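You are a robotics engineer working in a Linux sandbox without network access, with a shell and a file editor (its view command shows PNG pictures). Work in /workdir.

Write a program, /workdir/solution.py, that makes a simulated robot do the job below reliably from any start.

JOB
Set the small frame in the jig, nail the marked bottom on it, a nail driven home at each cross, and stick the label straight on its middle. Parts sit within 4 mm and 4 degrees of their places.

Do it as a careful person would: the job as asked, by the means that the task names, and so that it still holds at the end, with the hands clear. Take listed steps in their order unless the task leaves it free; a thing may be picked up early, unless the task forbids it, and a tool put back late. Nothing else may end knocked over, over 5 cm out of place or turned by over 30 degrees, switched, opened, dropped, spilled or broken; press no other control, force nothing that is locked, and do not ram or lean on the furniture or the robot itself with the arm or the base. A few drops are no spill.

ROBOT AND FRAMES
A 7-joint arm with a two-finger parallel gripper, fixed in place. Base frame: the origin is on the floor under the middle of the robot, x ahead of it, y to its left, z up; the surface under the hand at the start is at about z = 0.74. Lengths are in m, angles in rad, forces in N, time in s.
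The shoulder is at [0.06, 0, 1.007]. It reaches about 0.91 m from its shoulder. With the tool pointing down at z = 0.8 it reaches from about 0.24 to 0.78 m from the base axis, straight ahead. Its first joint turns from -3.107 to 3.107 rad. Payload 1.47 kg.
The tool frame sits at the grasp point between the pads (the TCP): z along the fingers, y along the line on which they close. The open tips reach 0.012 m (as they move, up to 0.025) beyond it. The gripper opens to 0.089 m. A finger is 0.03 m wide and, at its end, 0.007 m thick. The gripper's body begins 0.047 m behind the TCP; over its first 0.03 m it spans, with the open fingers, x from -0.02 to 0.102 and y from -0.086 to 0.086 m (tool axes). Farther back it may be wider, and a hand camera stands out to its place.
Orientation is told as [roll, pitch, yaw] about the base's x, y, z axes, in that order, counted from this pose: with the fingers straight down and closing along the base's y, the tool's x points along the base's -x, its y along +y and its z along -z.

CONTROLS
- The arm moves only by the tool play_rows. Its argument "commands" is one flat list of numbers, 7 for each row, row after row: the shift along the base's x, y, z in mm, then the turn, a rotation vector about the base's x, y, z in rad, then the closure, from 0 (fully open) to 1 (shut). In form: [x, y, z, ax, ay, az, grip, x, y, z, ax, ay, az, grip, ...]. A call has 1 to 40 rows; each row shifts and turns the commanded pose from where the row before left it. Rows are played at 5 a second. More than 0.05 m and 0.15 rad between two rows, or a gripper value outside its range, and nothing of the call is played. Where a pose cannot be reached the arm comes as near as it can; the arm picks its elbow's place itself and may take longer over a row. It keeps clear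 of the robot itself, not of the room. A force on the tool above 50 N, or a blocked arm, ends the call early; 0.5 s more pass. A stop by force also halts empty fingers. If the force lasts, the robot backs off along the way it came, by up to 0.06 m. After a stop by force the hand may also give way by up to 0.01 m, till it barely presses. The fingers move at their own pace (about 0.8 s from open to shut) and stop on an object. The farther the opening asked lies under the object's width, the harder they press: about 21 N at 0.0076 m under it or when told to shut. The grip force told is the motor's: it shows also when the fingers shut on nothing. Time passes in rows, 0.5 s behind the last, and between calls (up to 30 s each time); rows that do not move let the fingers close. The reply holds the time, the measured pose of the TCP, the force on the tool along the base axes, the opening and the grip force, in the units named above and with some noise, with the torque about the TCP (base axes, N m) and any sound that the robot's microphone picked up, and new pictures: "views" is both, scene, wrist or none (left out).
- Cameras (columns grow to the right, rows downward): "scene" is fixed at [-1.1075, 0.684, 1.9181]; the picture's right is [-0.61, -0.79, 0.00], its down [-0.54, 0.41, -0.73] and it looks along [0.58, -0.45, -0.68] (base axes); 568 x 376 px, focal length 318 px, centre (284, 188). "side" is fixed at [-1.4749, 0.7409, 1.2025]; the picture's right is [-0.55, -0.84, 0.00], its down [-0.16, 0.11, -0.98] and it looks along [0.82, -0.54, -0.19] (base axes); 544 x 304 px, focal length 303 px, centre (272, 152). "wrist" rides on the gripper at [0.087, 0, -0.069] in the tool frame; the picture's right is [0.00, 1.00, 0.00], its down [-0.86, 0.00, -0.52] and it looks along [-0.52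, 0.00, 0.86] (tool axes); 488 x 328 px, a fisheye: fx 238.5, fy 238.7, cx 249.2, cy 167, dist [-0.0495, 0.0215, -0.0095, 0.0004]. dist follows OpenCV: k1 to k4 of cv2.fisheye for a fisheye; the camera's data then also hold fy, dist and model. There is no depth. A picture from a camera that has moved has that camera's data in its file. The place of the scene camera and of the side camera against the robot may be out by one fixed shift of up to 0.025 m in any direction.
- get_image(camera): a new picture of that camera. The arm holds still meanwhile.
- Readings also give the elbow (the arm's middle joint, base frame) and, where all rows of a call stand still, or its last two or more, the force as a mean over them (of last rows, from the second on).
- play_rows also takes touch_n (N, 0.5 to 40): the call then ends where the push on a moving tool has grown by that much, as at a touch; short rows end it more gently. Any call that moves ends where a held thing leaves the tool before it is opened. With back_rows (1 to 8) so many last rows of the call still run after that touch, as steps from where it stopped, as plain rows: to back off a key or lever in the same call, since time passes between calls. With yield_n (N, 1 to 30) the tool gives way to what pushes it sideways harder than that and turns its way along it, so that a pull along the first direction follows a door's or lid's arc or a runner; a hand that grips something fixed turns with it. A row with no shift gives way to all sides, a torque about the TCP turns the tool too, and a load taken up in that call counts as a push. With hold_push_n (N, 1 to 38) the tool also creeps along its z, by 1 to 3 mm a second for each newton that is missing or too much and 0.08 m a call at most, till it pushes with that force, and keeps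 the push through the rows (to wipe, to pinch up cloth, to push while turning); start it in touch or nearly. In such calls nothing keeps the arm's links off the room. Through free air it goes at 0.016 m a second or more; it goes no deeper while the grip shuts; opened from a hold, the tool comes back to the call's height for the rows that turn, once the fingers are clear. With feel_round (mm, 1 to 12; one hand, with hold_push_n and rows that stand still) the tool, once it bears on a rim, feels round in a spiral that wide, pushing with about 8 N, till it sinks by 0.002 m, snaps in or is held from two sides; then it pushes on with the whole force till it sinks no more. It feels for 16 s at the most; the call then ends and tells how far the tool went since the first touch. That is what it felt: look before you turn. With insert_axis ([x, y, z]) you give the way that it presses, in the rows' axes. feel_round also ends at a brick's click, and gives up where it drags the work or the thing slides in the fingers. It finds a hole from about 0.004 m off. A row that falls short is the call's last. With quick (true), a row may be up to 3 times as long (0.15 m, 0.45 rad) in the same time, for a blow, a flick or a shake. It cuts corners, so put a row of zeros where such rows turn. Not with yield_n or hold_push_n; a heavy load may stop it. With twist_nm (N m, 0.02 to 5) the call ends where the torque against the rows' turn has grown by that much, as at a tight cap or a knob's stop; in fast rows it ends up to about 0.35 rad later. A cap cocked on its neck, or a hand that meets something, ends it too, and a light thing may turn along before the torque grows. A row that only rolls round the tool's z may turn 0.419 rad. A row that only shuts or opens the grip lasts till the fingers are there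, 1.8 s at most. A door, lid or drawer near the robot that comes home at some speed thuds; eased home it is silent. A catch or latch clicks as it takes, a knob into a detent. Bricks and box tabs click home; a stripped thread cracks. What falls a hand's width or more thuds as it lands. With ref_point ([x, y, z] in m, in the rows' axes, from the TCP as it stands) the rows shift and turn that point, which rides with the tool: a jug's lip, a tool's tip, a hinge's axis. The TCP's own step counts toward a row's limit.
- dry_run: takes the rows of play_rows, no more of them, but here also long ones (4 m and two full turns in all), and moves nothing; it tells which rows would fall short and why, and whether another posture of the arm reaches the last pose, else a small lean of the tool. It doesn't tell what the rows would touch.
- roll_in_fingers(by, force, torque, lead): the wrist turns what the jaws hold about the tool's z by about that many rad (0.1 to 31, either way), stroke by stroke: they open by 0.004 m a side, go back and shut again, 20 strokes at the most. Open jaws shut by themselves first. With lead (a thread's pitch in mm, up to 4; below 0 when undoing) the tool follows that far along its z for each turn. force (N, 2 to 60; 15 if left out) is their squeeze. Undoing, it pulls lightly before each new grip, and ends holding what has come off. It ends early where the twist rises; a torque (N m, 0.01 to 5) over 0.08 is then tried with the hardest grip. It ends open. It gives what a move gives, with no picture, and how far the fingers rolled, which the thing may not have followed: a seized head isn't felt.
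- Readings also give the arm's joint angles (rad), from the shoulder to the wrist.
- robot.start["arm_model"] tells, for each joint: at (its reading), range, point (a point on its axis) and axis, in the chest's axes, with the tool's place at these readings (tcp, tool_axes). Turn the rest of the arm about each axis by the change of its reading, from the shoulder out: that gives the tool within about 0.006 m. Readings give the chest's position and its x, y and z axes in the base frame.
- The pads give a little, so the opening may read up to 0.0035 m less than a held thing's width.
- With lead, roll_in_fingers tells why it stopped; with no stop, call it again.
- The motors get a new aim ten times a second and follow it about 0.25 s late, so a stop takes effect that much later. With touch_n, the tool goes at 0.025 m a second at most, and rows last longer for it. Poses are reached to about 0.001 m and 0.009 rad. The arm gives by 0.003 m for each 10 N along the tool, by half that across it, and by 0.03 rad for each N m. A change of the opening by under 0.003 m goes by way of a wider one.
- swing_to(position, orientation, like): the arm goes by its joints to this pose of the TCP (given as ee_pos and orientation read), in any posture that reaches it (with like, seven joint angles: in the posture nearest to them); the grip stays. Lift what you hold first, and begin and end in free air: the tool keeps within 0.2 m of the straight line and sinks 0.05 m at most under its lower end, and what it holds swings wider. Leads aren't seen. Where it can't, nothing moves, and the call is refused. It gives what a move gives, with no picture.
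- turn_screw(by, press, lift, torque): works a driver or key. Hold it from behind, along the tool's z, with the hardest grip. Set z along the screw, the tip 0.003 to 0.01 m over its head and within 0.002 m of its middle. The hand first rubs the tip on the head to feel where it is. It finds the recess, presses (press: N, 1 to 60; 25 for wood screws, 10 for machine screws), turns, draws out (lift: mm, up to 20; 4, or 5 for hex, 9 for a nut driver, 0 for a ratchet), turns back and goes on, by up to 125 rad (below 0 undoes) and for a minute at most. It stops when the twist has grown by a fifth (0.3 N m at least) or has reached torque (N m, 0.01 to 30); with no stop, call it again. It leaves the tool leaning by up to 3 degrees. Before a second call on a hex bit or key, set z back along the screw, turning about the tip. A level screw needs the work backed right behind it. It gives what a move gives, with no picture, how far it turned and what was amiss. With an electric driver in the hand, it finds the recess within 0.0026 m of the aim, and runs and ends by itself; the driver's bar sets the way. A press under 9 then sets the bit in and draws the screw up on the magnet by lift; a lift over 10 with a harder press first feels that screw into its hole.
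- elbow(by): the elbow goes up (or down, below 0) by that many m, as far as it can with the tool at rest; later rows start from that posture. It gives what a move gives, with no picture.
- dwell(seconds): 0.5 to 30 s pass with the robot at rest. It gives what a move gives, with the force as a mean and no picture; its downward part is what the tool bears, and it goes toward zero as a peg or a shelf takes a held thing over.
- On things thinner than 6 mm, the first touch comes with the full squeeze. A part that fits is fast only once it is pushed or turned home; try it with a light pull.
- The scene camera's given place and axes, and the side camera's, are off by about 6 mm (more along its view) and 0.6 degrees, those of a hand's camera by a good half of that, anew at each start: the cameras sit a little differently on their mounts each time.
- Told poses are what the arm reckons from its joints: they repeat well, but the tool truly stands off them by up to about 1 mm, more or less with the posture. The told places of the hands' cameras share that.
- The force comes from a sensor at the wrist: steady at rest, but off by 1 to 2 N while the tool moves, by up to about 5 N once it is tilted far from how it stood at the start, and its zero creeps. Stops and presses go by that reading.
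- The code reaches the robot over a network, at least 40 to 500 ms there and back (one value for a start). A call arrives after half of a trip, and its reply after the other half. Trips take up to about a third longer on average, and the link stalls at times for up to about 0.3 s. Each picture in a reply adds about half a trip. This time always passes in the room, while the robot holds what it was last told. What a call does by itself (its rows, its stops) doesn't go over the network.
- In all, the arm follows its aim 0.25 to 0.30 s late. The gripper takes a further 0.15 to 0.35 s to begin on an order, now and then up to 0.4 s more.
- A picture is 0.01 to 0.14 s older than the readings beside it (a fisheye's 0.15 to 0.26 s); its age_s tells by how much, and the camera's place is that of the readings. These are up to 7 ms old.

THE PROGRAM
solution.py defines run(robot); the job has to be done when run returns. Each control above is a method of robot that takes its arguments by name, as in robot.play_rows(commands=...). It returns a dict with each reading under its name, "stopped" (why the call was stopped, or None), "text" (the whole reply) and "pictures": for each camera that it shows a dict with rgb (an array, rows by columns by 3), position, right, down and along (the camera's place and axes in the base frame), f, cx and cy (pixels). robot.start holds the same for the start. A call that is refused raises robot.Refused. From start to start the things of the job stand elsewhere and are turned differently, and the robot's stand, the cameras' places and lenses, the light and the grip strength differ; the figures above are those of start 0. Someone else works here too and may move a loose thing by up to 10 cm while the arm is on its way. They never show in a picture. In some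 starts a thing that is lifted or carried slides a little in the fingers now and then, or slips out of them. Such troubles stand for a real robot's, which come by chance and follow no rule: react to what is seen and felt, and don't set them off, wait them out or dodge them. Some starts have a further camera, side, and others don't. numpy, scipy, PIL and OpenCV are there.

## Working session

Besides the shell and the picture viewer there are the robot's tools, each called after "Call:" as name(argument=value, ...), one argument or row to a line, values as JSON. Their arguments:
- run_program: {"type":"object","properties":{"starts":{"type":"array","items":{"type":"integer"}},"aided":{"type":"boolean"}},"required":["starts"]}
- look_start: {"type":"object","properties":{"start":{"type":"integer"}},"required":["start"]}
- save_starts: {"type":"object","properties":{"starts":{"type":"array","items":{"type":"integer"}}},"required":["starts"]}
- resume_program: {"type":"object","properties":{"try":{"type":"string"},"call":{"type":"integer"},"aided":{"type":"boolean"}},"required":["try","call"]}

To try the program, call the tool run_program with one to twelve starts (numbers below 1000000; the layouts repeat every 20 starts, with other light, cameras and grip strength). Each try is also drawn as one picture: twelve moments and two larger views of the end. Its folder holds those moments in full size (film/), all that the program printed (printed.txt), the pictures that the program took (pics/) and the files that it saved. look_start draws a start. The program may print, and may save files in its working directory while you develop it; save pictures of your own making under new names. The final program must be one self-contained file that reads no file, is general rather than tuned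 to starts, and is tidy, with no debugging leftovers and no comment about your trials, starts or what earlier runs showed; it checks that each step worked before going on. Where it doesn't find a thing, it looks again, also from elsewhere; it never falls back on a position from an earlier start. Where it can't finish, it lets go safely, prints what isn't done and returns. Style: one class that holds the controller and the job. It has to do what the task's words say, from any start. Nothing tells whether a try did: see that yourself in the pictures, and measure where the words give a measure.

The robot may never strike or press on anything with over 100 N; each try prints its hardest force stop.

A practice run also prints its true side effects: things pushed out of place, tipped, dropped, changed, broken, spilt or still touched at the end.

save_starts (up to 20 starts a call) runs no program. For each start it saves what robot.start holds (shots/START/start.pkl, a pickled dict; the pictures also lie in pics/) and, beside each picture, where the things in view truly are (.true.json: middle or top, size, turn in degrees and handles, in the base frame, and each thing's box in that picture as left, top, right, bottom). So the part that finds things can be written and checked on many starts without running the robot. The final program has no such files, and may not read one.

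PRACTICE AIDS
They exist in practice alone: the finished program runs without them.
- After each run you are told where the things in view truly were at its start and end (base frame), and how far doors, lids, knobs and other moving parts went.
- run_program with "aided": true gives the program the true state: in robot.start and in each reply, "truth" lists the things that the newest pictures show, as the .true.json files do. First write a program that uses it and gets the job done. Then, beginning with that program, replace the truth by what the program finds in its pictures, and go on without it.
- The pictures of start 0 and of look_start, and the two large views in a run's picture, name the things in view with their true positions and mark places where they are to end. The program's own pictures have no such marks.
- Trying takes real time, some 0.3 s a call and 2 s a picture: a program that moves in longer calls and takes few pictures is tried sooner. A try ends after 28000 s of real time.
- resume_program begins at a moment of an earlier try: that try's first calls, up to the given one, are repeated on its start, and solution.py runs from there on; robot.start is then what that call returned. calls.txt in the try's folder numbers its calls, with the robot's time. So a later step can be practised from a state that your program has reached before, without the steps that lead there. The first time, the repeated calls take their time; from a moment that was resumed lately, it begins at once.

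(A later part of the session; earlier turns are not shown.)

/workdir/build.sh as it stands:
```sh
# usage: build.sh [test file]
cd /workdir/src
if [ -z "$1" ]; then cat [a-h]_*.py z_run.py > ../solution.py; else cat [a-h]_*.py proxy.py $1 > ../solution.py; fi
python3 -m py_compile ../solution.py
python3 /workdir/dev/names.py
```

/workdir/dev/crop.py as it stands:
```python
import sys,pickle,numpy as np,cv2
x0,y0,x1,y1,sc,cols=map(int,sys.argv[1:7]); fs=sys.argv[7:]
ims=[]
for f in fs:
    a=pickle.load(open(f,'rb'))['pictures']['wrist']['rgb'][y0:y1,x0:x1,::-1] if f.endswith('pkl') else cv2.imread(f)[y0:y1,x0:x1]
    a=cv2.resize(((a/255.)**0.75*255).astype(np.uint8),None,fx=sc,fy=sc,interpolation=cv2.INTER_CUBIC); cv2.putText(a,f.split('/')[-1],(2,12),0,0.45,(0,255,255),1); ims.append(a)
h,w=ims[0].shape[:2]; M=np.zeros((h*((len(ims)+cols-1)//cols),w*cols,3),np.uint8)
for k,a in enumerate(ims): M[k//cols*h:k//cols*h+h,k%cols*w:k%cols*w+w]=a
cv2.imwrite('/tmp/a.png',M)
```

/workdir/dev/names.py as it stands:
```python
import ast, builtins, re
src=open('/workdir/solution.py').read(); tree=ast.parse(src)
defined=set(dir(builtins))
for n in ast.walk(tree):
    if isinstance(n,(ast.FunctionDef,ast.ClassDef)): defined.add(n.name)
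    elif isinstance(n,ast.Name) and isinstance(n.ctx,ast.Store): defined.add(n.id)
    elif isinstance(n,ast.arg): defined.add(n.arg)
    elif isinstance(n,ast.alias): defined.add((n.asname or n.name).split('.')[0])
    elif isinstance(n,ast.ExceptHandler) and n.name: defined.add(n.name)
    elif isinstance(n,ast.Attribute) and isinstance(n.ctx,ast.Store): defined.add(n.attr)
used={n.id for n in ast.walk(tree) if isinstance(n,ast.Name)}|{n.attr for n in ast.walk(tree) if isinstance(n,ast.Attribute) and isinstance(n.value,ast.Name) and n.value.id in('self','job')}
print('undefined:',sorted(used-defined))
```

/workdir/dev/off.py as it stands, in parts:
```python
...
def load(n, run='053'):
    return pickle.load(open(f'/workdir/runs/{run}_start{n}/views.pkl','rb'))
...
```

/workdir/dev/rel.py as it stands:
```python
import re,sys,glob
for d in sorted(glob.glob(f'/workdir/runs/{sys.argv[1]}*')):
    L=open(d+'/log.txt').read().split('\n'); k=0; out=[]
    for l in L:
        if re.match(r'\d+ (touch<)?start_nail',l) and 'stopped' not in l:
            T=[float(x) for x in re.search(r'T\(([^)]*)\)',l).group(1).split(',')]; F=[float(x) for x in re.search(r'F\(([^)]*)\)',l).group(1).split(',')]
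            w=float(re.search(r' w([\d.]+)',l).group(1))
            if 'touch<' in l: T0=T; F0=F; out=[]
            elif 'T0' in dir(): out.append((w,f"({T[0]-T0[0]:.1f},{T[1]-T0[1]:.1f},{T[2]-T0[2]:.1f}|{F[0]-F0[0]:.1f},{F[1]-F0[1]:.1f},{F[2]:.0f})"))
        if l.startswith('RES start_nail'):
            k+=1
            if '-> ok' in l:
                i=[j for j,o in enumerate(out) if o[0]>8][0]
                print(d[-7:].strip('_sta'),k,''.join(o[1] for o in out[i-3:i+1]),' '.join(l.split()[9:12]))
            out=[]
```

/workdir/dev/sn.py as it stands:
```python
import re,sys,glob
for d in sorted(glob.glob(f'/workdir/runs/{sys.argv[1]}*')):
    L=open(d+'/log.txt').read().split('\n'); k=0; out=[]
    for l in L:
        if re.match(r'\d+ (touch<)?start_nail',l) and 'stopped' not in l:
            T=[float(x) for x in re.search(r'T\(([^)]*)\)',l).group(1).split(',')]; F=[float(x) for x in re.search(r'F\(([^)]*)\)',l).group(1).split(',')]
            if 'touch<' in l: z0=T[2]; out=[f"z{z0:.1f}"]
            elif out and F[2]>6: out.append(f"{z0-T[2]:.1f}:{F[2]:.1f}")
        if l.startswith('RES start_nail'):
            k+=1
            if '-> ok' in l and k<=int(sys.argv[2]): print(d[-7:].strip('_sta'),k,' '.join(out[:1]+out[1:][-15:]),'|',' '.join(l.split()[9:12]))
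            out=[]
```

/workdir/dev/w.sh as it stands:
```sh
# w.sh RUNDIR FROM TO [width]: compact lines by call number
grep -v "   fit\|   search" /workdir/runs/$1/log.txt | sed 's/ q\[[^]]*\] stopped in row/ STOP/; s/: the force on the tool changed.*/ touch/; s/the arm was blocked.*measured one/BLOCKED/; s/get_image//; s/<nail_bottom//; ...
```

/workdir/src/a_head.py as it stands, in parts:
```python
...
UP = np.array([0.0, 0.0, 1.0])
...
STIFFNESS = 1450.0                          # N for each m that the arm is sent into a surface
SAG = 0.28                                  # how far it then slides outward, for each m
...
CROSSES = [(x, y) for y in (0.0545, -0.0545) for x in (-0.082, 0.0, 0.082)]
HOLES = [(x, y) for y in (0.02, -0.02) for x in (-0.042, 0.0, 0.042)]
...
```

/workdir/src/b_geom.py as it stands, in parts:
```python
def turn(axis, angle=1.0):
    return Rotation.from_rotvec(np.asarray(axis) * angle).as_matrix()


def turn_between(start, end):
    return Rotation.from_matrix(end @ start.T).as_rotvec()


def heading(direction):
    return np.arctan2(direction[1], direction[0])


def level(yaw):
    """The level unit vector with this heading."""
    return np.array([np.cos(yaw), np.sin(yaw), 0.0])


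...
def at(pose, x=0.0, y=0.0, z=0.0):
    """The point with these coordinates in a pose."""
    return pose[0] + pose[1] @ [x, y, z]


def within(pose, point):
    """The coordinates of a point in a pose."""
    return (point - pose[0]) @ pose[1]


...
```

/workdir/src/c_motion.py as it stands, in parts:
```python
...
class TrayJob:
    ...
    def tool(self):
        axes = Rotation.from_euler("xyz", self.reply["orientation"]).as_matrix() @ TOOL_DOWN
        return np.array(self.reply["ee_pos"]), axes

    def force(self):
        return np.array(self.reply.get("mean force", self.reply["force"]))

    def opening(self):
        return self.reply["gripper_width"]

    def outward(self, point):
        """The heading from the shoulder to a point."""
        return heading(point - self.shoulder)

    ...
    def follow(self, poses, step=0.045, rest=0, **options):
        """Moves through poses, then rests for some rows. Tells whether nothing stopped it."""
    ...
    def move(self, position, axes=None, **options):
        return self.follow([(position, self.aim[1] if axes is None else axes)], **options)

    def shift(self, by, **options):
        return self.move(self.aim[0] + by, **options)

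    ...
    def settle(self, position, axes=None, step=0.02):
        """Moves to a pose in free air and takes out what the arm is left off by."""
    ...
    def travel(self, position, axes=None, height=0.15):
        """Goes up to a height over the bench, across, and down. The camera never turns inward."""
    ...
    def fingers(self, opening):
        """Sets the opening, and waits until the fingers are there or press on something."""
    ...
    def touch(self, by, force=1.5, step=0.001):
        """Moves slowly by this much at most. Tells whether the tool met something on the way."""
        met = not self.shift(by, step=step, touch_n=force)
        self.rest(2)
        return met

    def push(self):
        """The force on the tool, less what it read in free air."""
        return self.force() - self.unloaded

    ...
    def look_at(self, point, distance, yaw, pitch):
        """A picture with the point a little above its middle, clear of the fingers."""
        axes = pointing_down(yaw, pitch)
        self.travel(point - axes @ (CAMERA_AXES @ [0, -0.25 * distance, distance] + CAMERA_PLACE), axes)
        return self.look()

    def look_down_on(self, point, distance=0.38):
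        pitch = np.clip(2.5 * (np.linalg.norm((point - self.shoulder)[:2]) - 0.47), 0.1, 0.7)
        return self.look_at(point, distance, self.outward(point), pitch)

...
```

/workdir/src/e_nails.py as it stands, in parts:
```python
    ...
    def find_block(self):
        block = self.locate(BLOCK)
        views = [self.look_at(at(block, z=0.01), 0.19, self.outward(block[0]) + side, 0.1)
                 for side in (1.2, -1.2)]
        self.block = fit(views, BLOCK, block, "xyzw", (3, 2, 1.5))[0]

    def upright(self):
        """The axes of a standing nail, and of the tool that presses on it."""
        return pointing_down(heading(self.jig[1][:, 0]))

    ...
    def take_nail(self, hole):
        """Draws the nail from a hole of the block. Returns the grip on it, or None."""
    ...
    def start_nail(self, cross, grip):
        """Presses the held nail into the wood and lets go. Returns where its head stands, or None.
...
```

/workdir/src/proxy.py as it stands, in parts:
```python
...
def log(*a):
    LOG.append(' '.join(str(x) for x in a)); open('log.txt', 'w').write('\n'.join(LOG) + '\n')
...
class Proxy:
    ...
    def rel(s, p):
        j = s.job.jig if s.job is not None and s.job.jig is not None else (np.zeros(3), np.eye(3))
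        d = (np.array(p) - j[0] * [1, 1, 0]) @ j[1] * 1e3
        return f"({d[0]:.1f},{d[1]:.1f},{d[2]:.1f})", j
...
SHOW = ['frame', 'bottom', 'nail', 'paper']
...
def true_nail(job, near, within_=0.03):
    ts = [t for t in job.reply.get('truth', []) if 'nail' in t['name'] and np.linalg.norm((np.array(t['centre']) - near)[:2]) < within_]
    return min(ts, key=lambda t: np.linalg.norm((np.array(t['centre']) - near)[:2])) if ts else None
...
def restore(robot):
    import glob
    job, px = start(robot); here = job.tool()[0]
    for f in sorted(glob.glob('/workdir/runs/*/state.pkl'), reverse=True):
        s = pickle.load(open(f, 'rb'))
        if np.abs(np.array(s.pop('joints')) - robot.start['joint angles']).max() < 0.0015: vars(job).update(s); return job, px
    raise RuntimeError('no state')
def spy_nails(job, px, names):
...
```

View /tmp/a.png

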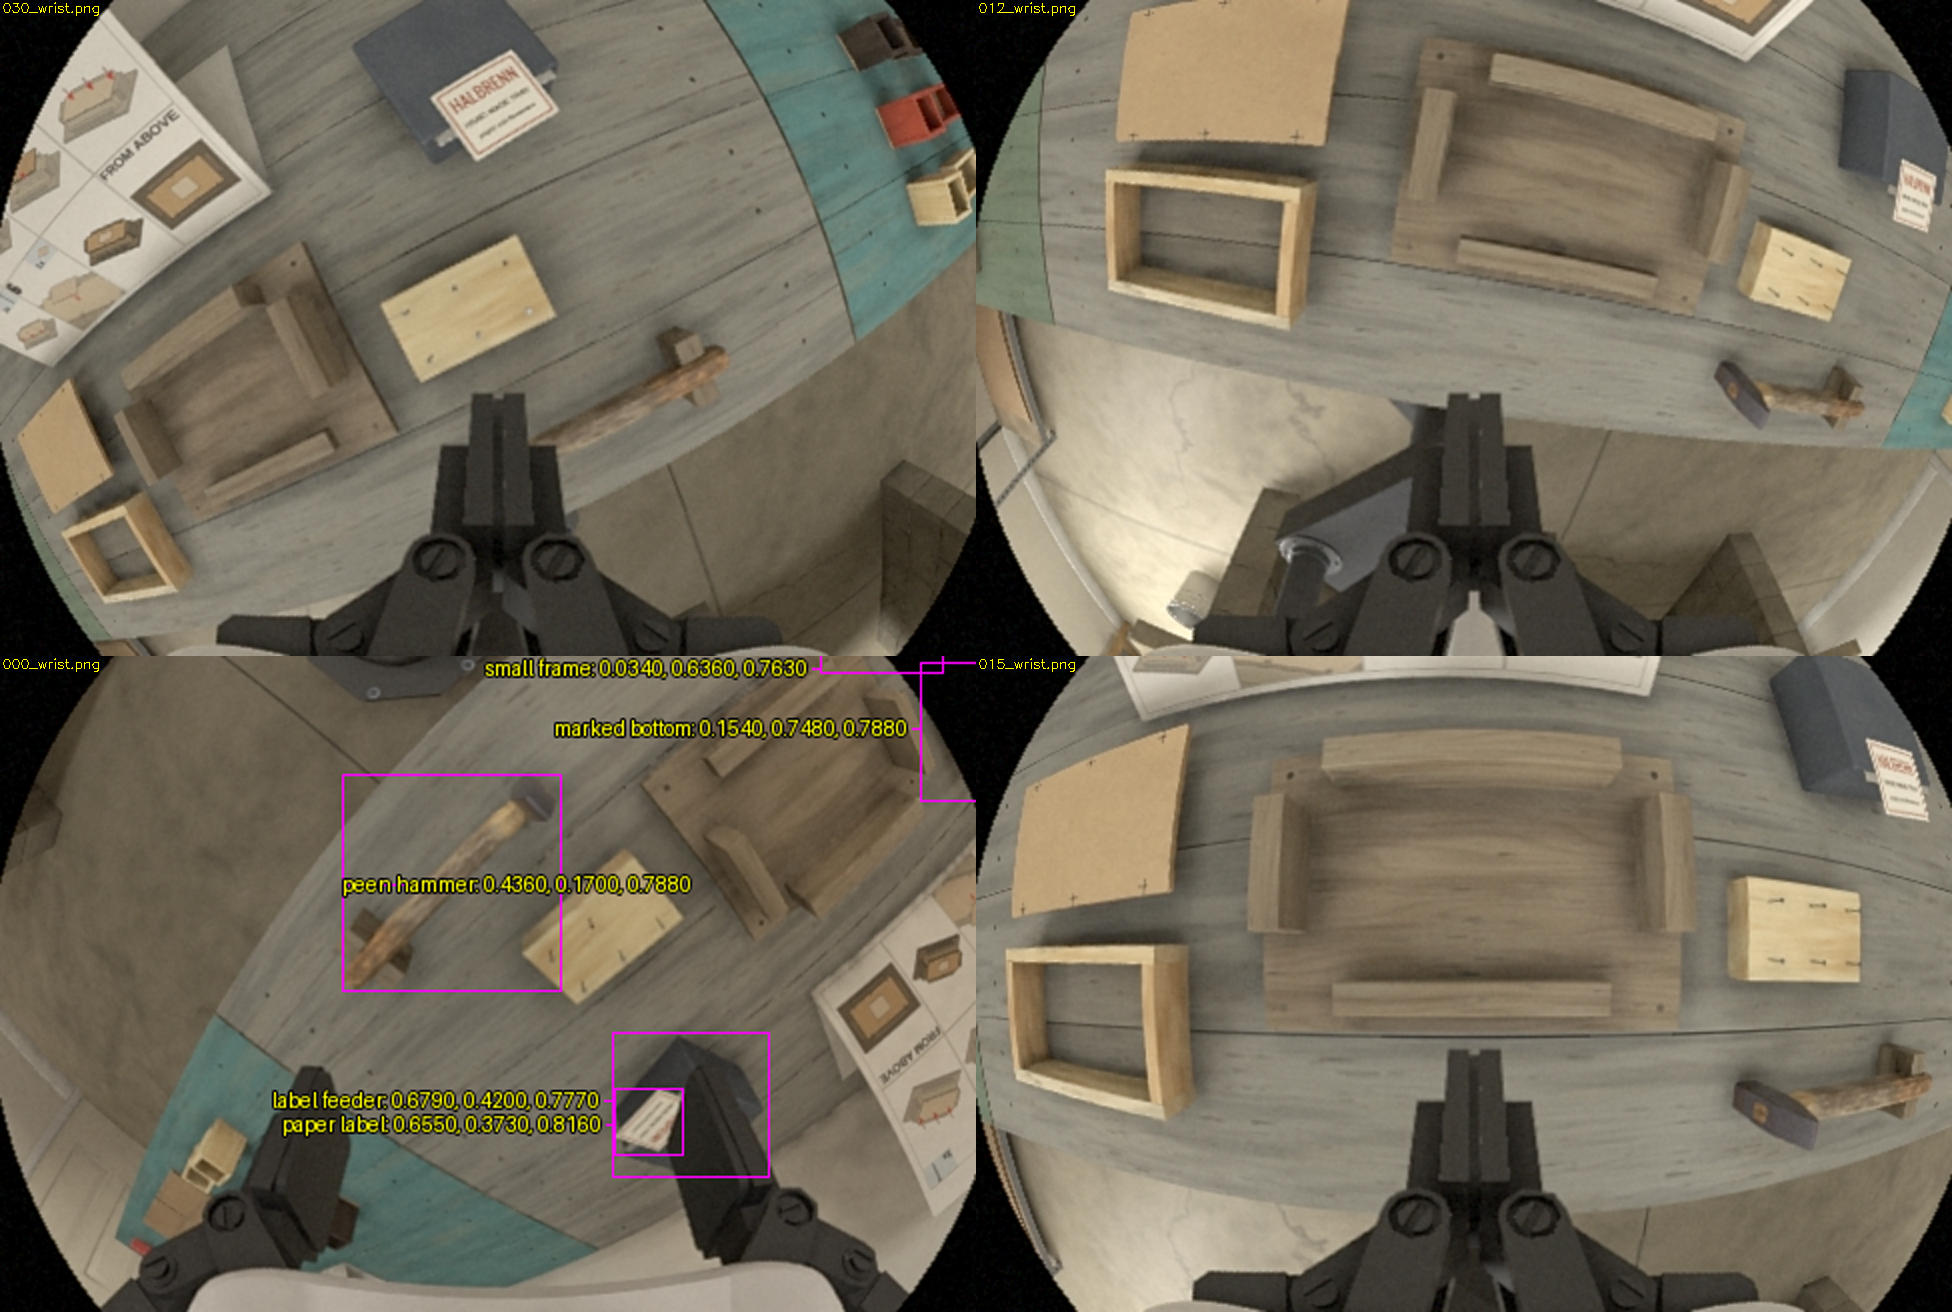

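```bash
cd /workdir; python3 dev/sn.py 089 2 | cut -c1-260; python3 dev/rel.py 089 | cut -c1-200 | head -30
```

```text
rt0 1 z843.1 2.6:10.2 2.7:11.1 2.7:11.1 4.1:10.2 4.4:11.4 5.1:10.9 5.3:11.8 5.4:11.1 6.8:11.4 6.9:11.2 7.7:10.3 7.9:11.6 8.1:11.4 8.2:13.2 8.6:12.8 | (-80.8,56.8,815.0) t3 [0.802,
rt1 1 z844.0 0.0:6.4 0.1:8.3 0.1:8.2 0.4:9.7 0.4:9.4 0.4:10.7 0.4:10.6 1.6:10.9 1.7:10.6 1.9:10.7 2.0:11.9 2.2:11.8 2.3:12.1 2.5:13.5 2.9:13.2 | (-81.9,55.1,814.0) t5 [0.801,
rt1 2 z844.2 0.1:6.3 0.2:7.8 0.2:7.9 0.3:9.3 0.3:9.2 0.3:10.4 0.3:10.3 1.0:10.7 1.1:10.5 1.3:11.6 1.5:11.8 1.7:13.1 1.9:13.4 2.4:12.9 | (-0.5,55.8,815.0) t4 [0.801,
rt11 1 z843.6 3.3:10.9 3.5:11.9 3.6:11.5 3.8:11.3 4.6:12.6 4.7:11.7 5.7:12.5 5.8:12.3 6.0:12.7 6.2:12.4 6.2:12.7 7.2:13.1 7.4:12.9 7.6:14.3 8.1:13.9 | (-82.9,53.9,813.0) t4 [0.8,
rt2 1 z844.4 0.4:6.4 0.6:7.9 0.6:8.4 0.7:10.1 0.7:10.2 1.3:10.8 1.4:10.6 2.2:11.5 2.4:12.2 2.5:12.0 2.7:12.4 2.7:14.0 3.1:13.7 | (-68.3,61.8,805.0) t94 [0.802,
rt2 2 z842.9 0.3:6.6 0.6:8.4 0.6:8.7 0.5:10.3 0.5:10.6 0.8:11.8 0.9:11.6 1.3:12.1 2.0:12.8 2.1:12.2 2.3:13.2 2.4:12.7 2.4:12.9 2.6:14.6 3.4:14.2 | (-69.0,62.5,805.0) t94 [0.802,
rt260 2 z843.5 3.0:10.9 3.7:11.8 3.8:11.5 4.2:11.7 4.4:11.5 4.9:12.0 5.4:12.1 5.8:12.2 6.0:12.4 7.7:11.7 7.9:11.5 8.6:11.6 8.7:11.5 9.4:11.6 9.7:11.1 | None
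rt3 1 z843.8 0.4:8.1 0.5:8.8 0.5:8.8 0.5:10.0 0.5:9.9 1.7:10.0 1.8:9.8 2.0:11.4 2.1:11.1 2.3:11.6 2.5:12.6 2.7:12.5 2.8:12.7 3.0:13.8 3.4:13.1 | (-81.5,55.1,814.0) t4 [0.801,
rt4 1 z843.9 0.4:6.9 0.3:8.7 0.3:8.5 0.3:9.8 0.3:9.8 0.9:9.9 1.0:9.6 1.2:10.7 1.4:10.5 1.7:10.9 1.9:11.9 2.1:12.0 2.4:12.0 2.6:13.6 2.9:13.3 | (-82.3,55.0,814.0) t4 [0.801,
rt4 2 z844.0 0.8:6.9 0.8:6.9 0.8:9.0 0.8:8.9 0.8:10.2 0.8:10.1 1.3:10.5 1.4:10.3 1.6:11.4 1.8:11.5 1.9:12.7 2.3:12.6 | (0.4,55.7,815.0) t4 [0.801,
rt5 1 z844.1 0.3:6.7 0.4:8.2 0.4:8.3 0.5:9.6 0.8:9.5 0.8:11.3 0.8:11.1 0.8:11.0 1.6:11.3 1.8:11.1 2.0:12.3 2.1:12.2 2.4:13.8 2.8:13.4 | (-81.0,55.2,815.0) t5 [0.801,
rt6 1 z843.2 0.3:9.0 0.3:9.2 0.3:11.0 0.3:11.0 0.3:10.8 0.4:12.5 0.6:13.0 0.6:14.1 0.7:13.8 0.9:14.1 1.1:15.7 1.8:15.4 | (-83.6,55.6,815.0) t3 [0.802,
rt7 1 z842.9 1.5:10.6 1.7:10.4 1.9:11.5 2.0:11.3 2.0:11.8 2.7:12.3 2.9:11.8 3.3:12.5 3.4:12.3 4.0:12.7 4.3:12.6 4.8:13.1 5.0:12.9 5.9:13.3 6.3:12.9 | None
rt7 2 z845.4 0.3:7.7 0.4:9.0 0.5:8.9 0.6:10.4 0.6:10.4 0.7:10.4 0.7:12.1 0.8:11.3 1.2:12.4 1.7:12.5 1.7:12.5 2.1:12.7 2.3:12.7 3.7:13.0 3.7:12.9 | (-68.4,55.8,806.0) t90 [0.803,
rt8 1 z842.9 0.3:6.9 0.3:7.2 0.5:8.6 0.5:8.4 0.5:8.3 0.6:10.0 0.6:10.4 0.9:11.8 1.0:11.5 1.0:11.3 1.2:13.3 1.6:12.6 | (-83.4,56.9,815.0) t4 [0.802,
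rt0 1 (-0.2,2.6,-8.1|0.4,-3.2,11)(-0.5,2.9,-8.2|0.8,-4.4,13)(-0.5,2.8,-8.6|0.7,-4.2,13)(-0.3,3.2,-8.8|0.1,-0.2,0) (-80.8,56.8,815.0) t3 [0.802,
rt1 1 (0.9,2.1,-2.3|-0.8,-3.3,12)(0.8,2.2,-2.5|-0.7,-4.0,14)(0.7,2.2,-2.9|-0.7,-3.8,13)(0.7,1.5,-3.0|-0.1,0.2,1) (-81.9,55.1,814.0) t5 [0.801,
rt1 2 (0.4,1.7,-1.7|0.7,-3.1,13)(0.5,1.9,-1.9|0.0,-3.3,13)(0.8,1.9,-2.4|0.0,-3.0,13)(0.8,1.2,-2.2|-0.2,0.2,0) (-0.5,55.8,815.0) t4 [0.801,
rt1 3 (-0.3,2.4,-2.1|0.0,-2.3,12)(-0.3,3.1,-2.3|0.1,-3.6,14)(-0.2,2.8,-2.8|-0.1,-3.0,13)(-0.2,2.1,-2.8|0.0,0.0,0) (82.2,56.5,814.0) t4 [0.801,
rt11 1 (0.3,1.9,-7.4|-0.7,-3.1,13)(0.3,1.9,-7.6|-0.4,-3.7,14)(0.7,1.7,-8.1|-0.5,-3.5,14)(0.7,1.4,-8.0|0.2,-0.2,0) (-82.9,53.9,813.0) t4 [0.8,
rt2 1 (0.7,2.9,-2.7|-0.1,-3.5,12)(0.8,3.1,-2.7|0.3,-4.3,14)(0.8,3.1,-3.1|0.2,-4.1,14)(0.7,2.4,-3.0|-0.1,-0.2,0) (-68.3,61.8,805.0) t94 [0.802,
rt2 2 (-0.6,1.2,-2.4|-0.8,-2.7,13)(-0.7,1.2,-2.6|-0.5,-3.3,15)(-0.7,1.4,-3.4|-0.5,-3.2,14)(-0.7,1.9,-3.0|-0.1,-0.2,1) (-69.0,62.5,805.0) t94 [0.802,
rt2 3 (0.5,0.8,-0.9|-0.5,-2.3,12)(0.6,1.6,-1.5|-1.0,-4.2,14)(0.7,1.8,-1.9|-1.0,-3.7,14)(0.7,1.1,-1.9|0.1,-0.2,0) (1.0,54.6,815.0) t3 [0.802,
rt260 2 (0.3,3.0,-8.7|0.4,-2.6,12)(0.1,2.8,-9.4|0.4,-2.7,12)(0.0,3.0,-9.7|0.2,-2.0,11)(0.2,2.4,-9.7|-0.3,0.2,-0) None
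rt260 3 (0.0,5.9,-8.2|-1.6,-3.0,10)(0.2,5.9,-8.7|-1.6,-2.7,11)(0.1,6.0,-8.8|-1.6,-2.4,11)(0.0,6.1,-8.7|0.0,-0.7,0) (1.2,60.5,815.0) t4 [0.802,
rt260 4 (0.5,4.6,-7.5|0.2,-2.4,11)(0.5,4.8,-9.0|0.3,-2.9,11)(0.4,4.8,-9.3|0.2,-2.6,11)(0.3,4.2,-9.1|0.1,0.2,-0) (83.2,57.5,814.0) t2 [0.801,
rt3 1 (-0.1,0.7,-2.8|-0.7,-3.4,13)(0.0,0.6,-3.0|-0.8,-2.3,14)(0.0,0.8,-3.4|-0.7,-2.6,13)(0.0,0.0,-3.4|0.2,0.1,0) (-81.5,55.1,814.0) t4 [0.801,
rt4 1 (0.5,1.5,-2.4|0.2,-2.4,12)(0.5,1.8,-2.6|0.3,-4.1,14)(0.4,1.6,-2.9|0.3,-4.0,13)(0.5,1.0,-3.0|0.2,0.0,-0) (-82.3,55.0,814.0) t4 [0.801,
rt4 2 (0.5,1.3,-1.8|-0.6,-2.4,12)(0.4,1.8,-1.9|-0.6,-2.9,13)(0.4,1.8,-2.3|-0.6,-2.9,13)(0.6,0.7,-2.6|0.1,0.1,-0) (0.4,55.7,815.0) t4 [0.801,
rt4 3 (-0.5,2.2,-2.5|-1.3,-2.3,12)(-0.5,2.3,-2.7|-1.4,-2.7,13)(-0.6,2.4,-3.2|-1.4,-2.3,12)(-0.8,2.9,-3.1|0.1,-0.1,-0) (81.1,55.8,814.0) t4 [0.801,
rt4 4 (0.1,1.6,-1.7|-0.7,-3.1,12)(0.2,1.8,-1.9|-0.5,-3.8,14)(0.2,1.7,-2.4|-0.6,-3.6,13)(0.1,2.2,-2.4|0.0,0.1,-0) (-82.2,-53.9,815.0) t4 [0.801,
rt4 5 (0.0,1.9,-3.1|-0.5,-3.8,12)(-0.1,1.9,-3.3|-0.4,-3.3,13)(0.0,1.8,-3.8|-0.4,-2.8,13)(-0.1,2.4,-3.8|0.3,-0.8,0) (0.5,-53.2,815.0) t4 [0.802,
rt4 6 (-0.1,1.8,-4.9|-0.1,-2.7,12)(-0.2,1.7,-5.3|0.8,-3.7,14)(-0.2,1.7,-5.8|0.7,-3.4,13)(-0.2,2.6,-5.9|0.0,0.1,0) (82.5,-53.1,815.0) t3 [0.802,
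rt5 1 (0.5,2.4,-2.1|-0.6,-2.7,12)(0.3,2.5,-2.4|-0.3,-3.8,14)(0.3,2.5,-2.8|-0.3,-3.6,13)(0.2,2.6,-2.9|0.0,-0.2,1) (-81.0,55.2,815.0) t5 [0.801,
rt6 1 (0.2,1.7,-0.9|0.2,-3.5,14)(0.2,1.8,-1.1|0.4,-4.2,16)(0.2,1.6,-1.8|0.4,-4.1,15)(0.1,2.2,-1.7|0.2,-0.4,2) (-83.6,55.6,815.0) t3 [0.802,
rt7 1 (-0.5,0.8,-5.0|-0.4,-2.5,13)(-0.6,0.6,-5.9|-0.3,-4.6,13)(-0.6,0.6,-6.3|-0.2,-4.4,13)(-0.5,0.0,-6.2|0.2,-0.1,0) None
rt7 2 (0.0,1.3,-2.3|-0.3,-2.7,13)(0.4,1.8,-3.7|-0.2,-3.9,13)(0.4,1.8,-3.7|-0.2,-3.7,13)(0.2,1.3,-3.6|-0.1,0.2,0) (-68.4,55.8,806.0) t90 [0.803,
rt7 3 (0.4,1.3,-2.1|1.7,-3.4,12)(0.3,1.5,-2.3|2.6,-4.5,13)(0.3,1.3,-2.7|2.1,-4.0,13)(0.2,0.6,-2.8|0.1,-0.5,0) (-74.8,55.1,806.0) t92 [0.803,
rt7 4 (0.6,1.8,-6.6|-0.8,-2.3,13)(0.7,2.3,-7.0|-0.9,-4.4,13)(0.8,2.2,-7.4|-0.9,-4.1,13)(0.7,1.7,-7.3|-0.2,0.1,0) (-77.6,62.1,802.0) t85 [0.799,
rt7 5 (0.2,0.9,-3.9|-0.6,-2.2,12)(0.2,1.5,-5.6|-0.4,-3.6,13)(0.2,1.5,-6.0|-0.5,-3.2,12)(0.2,1.2,-6.0|-0.3,0.0,0) (1.6,55.0,813.0) t3 [0.8,
rt7 6 (-0.2,2.4,-5.7|-0.7,-3.7,13)(0.0,2.2,-6.5|-0.4,-2.6,13)(-0.1,2.1,-6.9|-0.5,-2.5,13)(-0.1,1.2,-6.7|-0.2,0.4,0) None
rt7 7 (0.3,1.0,-6.6|-1.0,-2.7,13)(0.3,1.1,-6.9|0.2,-4.0,15)(0.1,1.2,-7.2|0.1,-3.7,14)(0.4,1.9,-7.2|0.1,-0.2,0) (-81.2,-53.1,816.0) t4 [0.803,
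rt8 1 (-0.9,2.4,-1.0|-0.2,-1.0,11)(-0.9,2.8,-1.2|-0.2,-3.2,13)(-0.8,3.2,-1.6|-0.4,-2.5,13)(-0.8,2.9,-1.5|0.0,0.4,0) (-83.4,56.9,815.0) t4 [0.802,
```

```bash
cd /workdir; cp -r src src_fingertip; cat > src/t_ham.py <<'E'
REC = []
def rec(job, tag):
    REC.append((tag, job.aim, job.tool(), job.push(), np.array(job.reply['joint angles']), job.reply.get('moment'))); pickle.dump(REC, open('rec.pkl', 'wb'))
def ham(job, px, tag):
    job.follow([], rest=1, views='wrist')
    t = [t for t in job.reply['truth'] if 'hammer' in t['name']]
    if t: t = t[0]; log('RES', tag, px.rel(t['centre'])[0], t['yaw'], t['tilt'], t['foot_top_z'], 'hand', np.round(within(job.tool(), np.array(t['centre'])) * 1e3, 1), job.opening(), job.force())
    else: log('RES', tag, 'not in view')
def run(robot):
    job, px = restore(robot); SHOW.append('hammer')
    spy_nails(job, px, ('start_nail',))
    t = [t for t in robot.get_image(camera='scene')['truth'] if 'hammer' in t['name']][0]
    R = turn(UP, np.radians(t['yaw'])); top = np.r_[t['centre'][:2], 0.836] - 0.098 * R[:, 0]
    for side, pitch in ((0, 0.1), (-1.2, 0.0), (1.2, 0.1), (-1.5, -0.5), (1.5, 0.6), (0, 0.7)):
        job.look_at(top - 0.04 * UP, 0.2, heading(R[:, 1]) + side, pitch)
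    job.find_block(); heads = []
    for hole, (x, y) in list(zip(HOLES, CROSSES))[:2]:
        cross = at(job.bottom, x, y); grip = job.take_nail(hole)
        head = job.start_nail(cross, grip)
        if head is not None: heads.append((cross, head))
    axes = job.upright()
    job.fingers(0.045); job.travel(top + 0.04 * UP, axes, height=0.15); job.settle(top + 0.03 * UP); ham(job, px, 'above')
    job.move(top - 0.02 * UP, step=0.01, touch_n=3); job.touch(-0.04 * UP, 3, 0.002); ham(job, px, 'touched')
    job.aim = job.tool(); job.fingers(0); ham(job, px, 'shut'); home = job.tool()
    reach = job.tool()[0][2] - job.bench
    job.shift(0.04 * UP, step=0.01, rest=2); ham(job, px, 'lifted')
    job.travel(at(job.bottom, 0, 0, reach + 0.006), axes, height=0.064 + 0.03 + reach); job.unloaded = job.force(); ham(job, px, 'carried')
    job.touch(-0.012 * UP); reach = job.tool()[0][2] - job.bottom[0][2]; log('RES reach', reach)
    def press(point, down):
        more = min(down - job.push()[2], 8)
        error = point - at(job.tool(), z=reach); error[2] = 0
        face = at(job.aim, z=reach) + 0.7 * error - more * (UP + SAG * level(job.outward(point))) / STIFFNESS
        ax = turn(turn_between(job.tool()[1], axes), 0.7) @ job.aim[1]
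        job.move(face - reach * ax[:, 2], ax, step=0.006, rest=2); rec(job, 'p')
    p = at(job.tool(), z=reach)
    for down in (8, 16, 24, 32, 40, 42, 42): press(p, down)
    ham(job, px, 'pressed'); job.shift(0.04 * UP, step=0.01); ham(job, px, 'released')
    for cross, head in heads:
        job.travel(head + (reach + 0.005) * UP, axes, height=0.064 + 0.03 + reach); job.settle(head + (reach + 0.003) * UP); job.unloaded = job.force()
        job.touch(-0.012 * UP); p = at(job.tool(), z=reach); hs = []
        for k in range(50):
            press(p, min(4 + 4 * k, 43)); hs.append(job.tool()[0][2])
            if k > 14 and hs[-4] - hs[-1] < 0.0001: break
        ham(job, px, 'driven'); job.shift(0.035 * UP, step=0.01); job.follow([], rest=1, views='wrist'); log('RES', true_nail(job, cross))
    job.travel(home[0] + 0.03 * UP, home[1], height=0.064 + 0.03 + reach); job.settle(home[0] + 0.01 * UP); job.touch(-0.02 * UP, 3, 0.002); job.fingers(0.045); job.shift(0.1 * UP); ham(job, px, 'put back')
    job.look_down_on(job.jig[0], 0.2)
E
bash build.sh t_ham.py
```

```text
undefined: []
```

Call:
resume_program(
  try="070_start11",
  call=152,
  aided=true,
)

```text
start 11: the program ran to its end; ended at 503 s after 159 calls; force stops 0; side effects: none; picture: runs/090_start11/film.png
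truly, at the start (base frame, m): small frame middle [0.352, 0.428, 0.763], turned 68.0 degrees; marked bottom middle [0.538, 0.42, 0.788], turned -90.0 degrees; paper label middle [0.599, -0.175, 0.816], turned -117.0 degrees; peen hammer middle [0.328, -0.188, 0.788], turned -90.0 degrees; label feeder middle [0.646, -0.199, 0.777], turned -117.0 degrees
truly, at the end (base frame, m): small frame middle [0.479, 0.121, 0.775], turned 90.0 degrees; marked bottom middle [0.478, 0.121, 0.801], turned -90.0 degrees; wire nail middle [0.503, 0.06, 0.805], turned -22.0 degrees; wire nail middle [0.473, -0.167, 0.774], turned -90.0 degrees; paper label middle [0.599, -0.175, 0.816], turned -117.0 degrees; peen hammer middle [0.329, -0.188, 0.788], turned -90.0 degrees; leaflet middle [0.741, 0.219, 0.873], turned -85.0 degrees; label feeder middle [0.646, -0.199, 0.777], turned -117.0 degrees
```

```bash
cd /workdir; grep RES runs/090_start11/log.txt | cut -c1-200; n=$(grep -n "RES above" runs/090_start11/log.txt | cut -d: -f1); tail -n +$n runs/090_start11/log.txt | grep -v RES | sed 's/ q\[[^]]*\] stopped in row/ STOP/; s/: the force on the tool changed.*/ touch/' | cut -c1-110; ls runs/090_start11/pics | grep png | head -12
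```

```text
RES start_nail 3 calls t318 -> None w0.0 g23 None
RES start_nail 32 calls t377 -> ok w12.1 g0 (-1.0,56.9,815.0) t4 [0.801, 0.828] hand[-20.8  -1.4  51.6]
RES above (308.3,-149.7,788.0) -90.0 0 [0.74, 0.836] hand [98.4  0.5 77.8] 0.0448 [-0.48 -0.02  0.37]
RES touched (308.3,-149.7,788.0) -90.0 0 [0.74, 0.836] hand [98.1  0.6  0.1] 0.0448 [-0.46  0.11  0.08]
RES shut (308.3,-148.7,788.0) -90.0 0 [0.74, 0.836] hand [98.1 -0.7  0.1] 0.0229 [-2.05  0.3   0.27]
RES lifted (308.3,-148.7,827.0) -90.0 0 [0.78, 0.875] hand [98.5 -0.7  0.6] 0.0229 [-0.25  0.14 -3.46]
RES carried (98.0,0.0,857.0) -90.0 1 [0.809, 0.905] hand [98.4  0.2  0.5] 0.0229 [-0.24  0.11 -3.67]
RES reach 0.0494
RES pressed (98.0,1.0,851.0) -90.0 0 [0.804, 0.899] hand [98.3 -0.4  1.1] 0.0229 [-4.59 -2.82 33.16]
RES released (99.1,-4.0,875.0) -90.0 0 [0.827, 0.923] hand [98.1 -0.5  1. ] 0.0229 [-0.18  0.07 -3.56]
RES driven (97.0,57.0,852.0) -90.0 0 [0.804, 0.9] hand [98.1  0.1  0.8] 0.0229 [-2.22 -1.87 40.19]
RES None
RES put back (308.3,-148.7,788.0) -90.0 0 [0.74, 0.836] hand [97.8 -1.2 99.8] 0.0448 [-0.35  0.32  0.26]
77  t388 T(210.1,-149.2,816.1) F(-0.1,-0.6,0.3) w44.8 g0
78 touch t392 T(210.0,-149.2,788.2) F(-0.6,-0.8,0.7) w44.8 g0 STOP 17 touch
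79 touch t393 T(210.2,-149.2,788.3) F(-0.1,-0.4,0.2) w44.8 g0
80 ham t394 T(210.2,-149.2,788.3) F(-0.1,-0.5,0.1) w44.8 g0
81  t396 T(210.2,-149.5,788.3) F(-0.2,-1.3,0.3) w22.9 g28
82  t397 T(210.2,-149.5,788.3) F(-0.3,-2.0,0.3) w22.9 g28
83 ham t398 T(210.2,-149.5,788.3) F(-0.3,-2.1,0.3) w22.9 g28
84  t400 T(209.8,-149.5,828.1) F(0.0,-0.3,-3.3) w22.9 g28
85 ham t401 T(209.8,-149.5,828.1) F(-0.1,-0.3,-3.5) w22.9 g28
86  t404 T(-0.6,0.1,857.0) F(-0.2,0.3,-4.1) w22.9 g28
87 ham t404 T(-0.4,0.3,857.1) F(-0.1,-0.2,-3.7) w22.9 g28
88 touch t407 T(-0.2,0.4,852.6) F(0.0,-0.5,-2.7) w22.9 g28 STOP 8 touch
89 touch t408 T(-0.2,0.4,852.6) F(-0.1,-0.4,-3.0) w22.9 g28
90  t409 T(-0.1,0.5,852.5) F(1.4,-2.3,6.7) w22.9 g28
91  t410 T(0.0,0.6,852.4) F(3.4,-5.2,16.7) w22.9 g28
92  t412 T(0.0,0.6,852.4) F(3.9,-5.5,21.3) w22.9 g28
93  t413 T(-0.1,0.7,852.4) F(3.6,-6.4,31.8) w22.9 g28
94  t414 T(-0.1,0.7,852.3) F(3.8,-6.0,36.0) w22.9 g28
95  t416 T(-0.2,0.7,852.3) F(4.6,-8.3,41.5) w22.9 g28
96  t417 T(-0.3,0.7,852.3) F(2.9,-4.6,33.2) w22.9 g28
97 ham t418 T(-0.3,0.7,852.3) F(2.8,-4.6,33.2) w22.9 g28
98  t420 T(1.0,-4.8,875.7) F(0.0,-0.3,-3.6) w22.9 g28
99 ham t421 T(1.0,-4.6,875.7) F(-0.1,-0.2,-3.6) w22.9 g28
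100  t423 T(-0.8,57.3,883.5) F(-0.1,-0.5,-3.5) w22.9 g28
101  t424 T(-0.9,57.4,881.3) F(-0.2,-0.3,-3.4) w22.9 g28
102 touch t426 T(-1.4,58.0,877.5) F(0.6,-1.5,6.5) w22.9 g28 STOP 9 touch
103 touch t428 T(-1.1,57.8,877.5) F(-0.1,-0.3,1.3) w22.9 g27
104  t429 T(-1.1,57.8,877.4) F(-0.1,-0.2,1.3) w22.9 g28
105  t430 T(-0.1,57.7,877.4) F(-0.2,-0.3,4.3) w22.9 g28
106  t431 T(-2.4,58.3,877.2) F(-1.1,0.6,8.7) w22.9 g28
107  t433 T(-2.3,58.2,876.5) F(-1.1,0.5,12.9) w22.9 g28
108  t434 T(-1.1,57.8,875.2) F(-1.8,0.8,14.5) w22.9 g28
109  t435 T(-0.5,57.1,872.7) F(-0.8,-0.2,18.4) w22.9 g28
110  t436 T(-1.0,57.4,872.5) F(0.7,-1.4,26.3) w22.9 g28
111  t438 T(-0.9,57.2,871.2) F(0.3,-1.3,27.6) w22.9 g27
112  t439 T(-0.5,57.2,869.3) F(0.8,-2.0,30.6) w22.9 g28
113  t440 T(-0.8,57.2,867.2) F(2.7,-1.9,34.0) w22.9 g28
114  t442 T(-0.7,57.3,864.9) F(2.9,-3.2,38.1) w22.9 g28
115  t443 T(-0.8,57.3,864.4) F(3.1,-3.5,38.1) w22.9 g28
116  t444 T(-0.7,57.6,864.0) F(3.3,-4.1,40.1) w22.9 g28
117  t446 T(-0.4,57.6,863.5) F(3.4,-3.4,38.4) w22.9 g28
118  t447 T(-0.9,57.2,863.3) F(4.2,-4.0,40.3) w22.9 g28
119  t448 T(-0.9,57.1,862.9) F(3.3,-2.9,38.0) w22.9 g28
120  t450 T(-1.0,57.6,862.3) F(4.3,-4.7,38.7) w22.9 g28
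121  t451 T(-0.8,57.7,861.8) F(4.8,-4.8,40.7) w22.9 g28
122  t452 T(-1.0,57.7,861.4) F(4.2,-4.0,37.2) w22.9 g28
123  t454 T(-1.2,57.7,860.9) F(4.7,-5.8,41.0) w22.9 g28
124  t455 T(-0.8,57.2,860.5) F(4.6,-4.3,37.8) w22.9 g28
125  t456 T(-0.9,57.2,860.1) F(5.0,-4.8,39.6) w22.9 g28
126  t458 T(-0.7,57.5,859.6) F(5.1,-4.5,39.1) w22.9 g28
127  t459 T(-1.0,57.7,859.2) F(4.8,-4.7,38.9) w22.9 g28
128  t460 T(-1.2,57.7,858.8) F(5.0,-4.9,39.1) w22.9 g28
129  t461 T(-1.1,57.6,858.4) F(5.2,-5.1,39.4) w22.9 g28
130  t463 T(-1.0,57.7,858.0) F(4.9,-4.7,38.5) w22.9 g28
131  t464 T(-1.3,57.9,857.6) F(4.4,-4.9,39.0) w22.9 g28
132  t465 T(-1.2,57.9,857.1) F(4.9,-5.2,39.5) w22.9 g28
133  t467 T(-1.2,57.9,856.7) F(4.7,-4.7,38.7) w22.9 g28
134  t468 T(-1.1,57.8,856.1) F(4.7,-3.5,39.1) w22.9 g28
135  t469 T(-1.1,57.8,855.7) F(4.5,-3.1,38.2) w22.9 g28
136  t470 T(-1.1,57.5,855.6) F(4.6,-3.1,38.9) w22.9 g28
137  t472 T(-1.2,57.6,855.1) F(3.9,-2.9,38.7) w22.9 g28
138  t473 T(-1.2,57.6,854.3) F(3.6,-3.0,38.5) w22.9 g28
139  t474 T(-1.4,57.7,853.8) F(3.4,-3.6,40.4) w22.9 g28
140  t476 T(-1.4,57.8,853.6) F(3.2,-3.0,38.3) w22.9 g28
141  t477 T(-1.4,57.8,853.4) F(3.2,-3.0,38.6) w22.9 g28
142  t478 T(-1.5,58.2,853.3) F(3.4,-3.2,39.9) w22.9 g28
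143  t480 T(-1.1,57.7,853.3) F(2.6,-2.9,40.5) w22.9 g28
144  t481 T(-1.1,57.8,853.2) F(2.1,-3.0,38.5) w22.9 g28
145  t482 T(-1.1,57.7,853.2) F(2.3,-2.2,40.1) w22.9 g28
146 ham t483 T(-1.1,57.7,853.2) F(1.9,-2.2,40.2) w22.9 g28
147  t485 T(1.3,50.4,866.0) F(-0.1,-0.1,-3.5) w22.9 g27
148  t486 T(1.2,50.6,866.1) F(-0.1,-0.2,-3.5) w22.9 g28
149  t489 T(210.3,-149.6,819.2) F(0.1,0.1,-4.3) w22.9 g28
150  t490 T(210.2,-149.9,799.2) F(0.1,-0.7,-3.5) w22.9 g27
151 touch t492 T(210.4,-149.7,788.3) F(0.5,-1.3,-3.0) w22.9 g28 STOP 8 touch
152 touch t494 T(210.4,-149.7,788.4) F(0.0,-1.4,-3.0) w22.9 g28
153  t495 T(210.4,-149.6,788.5) F(-0.0,-0.5,-0.4) w44.8 g0
154  t496 T(210.4,-149.7,788.4) F(-0.1,-0.1,0.4) w44.8 g0
155  t497 T(210.5,-149.7,888.2) F(-0.1,-0.2,0.3) w44.8 g0
156 ham t498 T(210.7,-149.5,888.0) F(-0.3,-0.4,0.3) w44.8 g0
157  t502 T(10.2,-38.2,877.1) F(-0.2,-0.0,0.4) w44.8 g0
158  get_image  | frame(-1.0,0.9,775.0) y180 t0 | bottom(-1.0,-0.1,801.0) y0 t0 | nail(60.0,25.0,805.0) y68 t8
186_scene.png
188_wrist.png
190_wrist.png
192_wrist.png
195_wrist.png
197_wrist.png
199_wrist.png
201_wrist.png
204_wrist.png
206_wrist.png
208_wrist.png
212_wrist.png
```

```bash
cd /workdir; P=runs/090_start11/pics; python3 dev/crop.py 100 10 390 250 2 3 $P/188_wrist.png $P/190_wrist.png $P/192_wrist.png $P/195_wrist.png $P/197_wrist.png $P/199_wrist.png; ls $P | grep png | tail -n +13 | tr '\n' ' '; python3 - <<'E'
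import pickle,numpy as np
from scipy.spatial.transform import Rotation
np.set_printoptions(precision=3,suppress=True,linewidth=160)
R=pickle.load(open('/workdir/runs/090_start11/rec.pkl','rb'))
for tag,aim,tool,F,q,M in R[:24]:
    print((tool[0]-aim[0])*1e3, Rotation.from_matrix(tool[1]@aim[1].T).as_rotvec(), F, M, tool[1][:,2])
E
```

```text
220_wrist.png 224_wrist.png 263_wrist.png 269_wrist.png 273_wrist.png 276_wrist.png 278_wrist.png 281_wrist.png 291_wrist.png 293_wrist.png 343_wrist.png 345_wrist.png 353_wrist.png 356_wrist.png [1.364 0.401 4.596] [-0.002  0.001  0.002] [-2.62 -1.62 10.8 ] [0.07, 0.08, 0.03] [ 0.    -0.004 -1.   ]
[2.5   0.646 8.082] [-0.001  0.003  0.003] [-5.46 -3.59 20.79] [0.08, 0.13, 0.05] [-0.002 -0.    -1.   ]
[ 3.236  0.815 10.296] [-0.001  0.004  0.004] [-5.79 -4.11 25.46] [0.07, 0.23, 0.02] [-0.002 -0.    -1.   ]
[ 4.69   1.262 14.807] [-0.001  0.004 -0.001] [-6.67 -3.81 35.9 ] [0.02, 0.4, 0.05] [ 0.  0. -1.]
[ 5.661  1.549 17.534] [ 0.001  0.004 -0.005] [-6.29 -3.97 40.17] [-0.16, 0.49, 0.04] [ 0.     0.002 -1.   ]
[ 6.211  1.816 18.796] [ 0.003  0.004 -0.007] [-8.57 -4.84 45.6 ] [-0.15, 0.52, -0.13] [ 0.     0.002 -1.   ]
[ 5.754  1.863 16.314] [ 0.004  0.004 -0.008] [-4.93 -3.06 37.37] [-0.16, 0.47, -0.1] [ 0.     0.002 -1.   ]
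[-0.32  -0.331 -0.541] [-0.002 -0.     0.003] [ 0.16 -0.08  4.64] [0.07, -0.05, 0.01] [ 0.  0. -1.]
[ 0.21  -1.17   1.776] [ 0.001 -0.002 -0.004] [0.08 0.06 7.73] [0.02, -0.03, 0.0] [ 0.002  0.003 -1.   ]
[1.539 0.633 4.521] [ 0.    -0.013  0.001] [ 0.97  0.92 12.05] [0.03, 0.01, 0.01] [ 0.012  0.    -1.   ]
[2.528 1.633 6.547] [ 0.005 -0.012 -0.002] [ 0.8   0.93 16.3 ] [0.1, -0.1, 0.0] [ 0.002  0.005 -1.   ]
[3.101 1.448 7.8  ] [ 0.009 -0.013 -0.002] [ 1.12  1.6  17.93] [0.09, -0.13, 0.01] [ 0.002  0.005 -1.   ]
[3.537 1.137 9.488] [ 0.004 -0.011  0.   ] [ 0.16  0.66 21.75] [0.12, -0.01, 0.0] [-0.002 -0.003 -1.   ]
[ 4.516  1.516 13.597] [-0.    -0.013  0.001] [-1.1  -0.86 29.64] [0.05, 0.0, 0.01] [ 0.002 -0.005 -1.   ]
[ 4.477  1.459 13.925] [ 0.001 -0.017  0.003] [-0.94 -0.48 31.01] [0.07, -0.01, 0.01] [ 0.004  0.    -1.   ]
[ 4.991  1.158 15.468] [-0.001 -0.019  0.005] [-1.67 -1.   33.98] [0.02, 0.04, 0.01] [ 0.004 -0.002 -1.   ]
[ 5.698  1.326 17.522] [-0.    -0.022 -0.002] [-1.57 -2.83 37.36] [-0.05, 0.02, 0.01] [ 0.004 -0.    -1.   ]
[ 6.433  1.28  19.114] [-0.002 -0.019  0.003] [-2.83 -3.07 41.44] [-0.1, 0.06, 0.01] [-0.002 -0.002 -1.   ]
[ 6.375  1.177 19.689] [-0.003 -0.018 -0.003] [-3.16 -3.24 41.49] [-0.13, 0.09, 0.01] [-0.002 -0.002 -1.   ]
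[ 6.607  0.936 20.329] [-0.005 -0.016 -0.007] [-3.72 -3.48 43.45] [-0.12, 0.12, 0.01] [-0.002 -0.002 -1.   ]
[ 6.382  0.331 19.518] [ 0.001 -0.015 -0.003] [-3.11 -3.59 41.75] [-0.11, 0.08, 0.01] [-0.002  0.005 -1.   ]
[ 6.076  0.402 20.178] [-0.003 -0.017 -0.002] [-3.67 -4.32 43.65] [-0.14, 0.11, 0.01] [ 0.002 -0.002 -1.   ]
[ 5.435  0.232 19.331] [-0.004 -0.019 -0.001] [-2.57 -3.42 41.34] [-0.13, 0.09, 0.01] [ 0.002 -0.002 -1.   ]
[ 5.755  0.273 19.877] [-0.007 -0.016  0.001] [-4.38 -4.43 42.07] [-0.17, 0.19, 0.01] [-0.002 -0.004 -1.   ]
```

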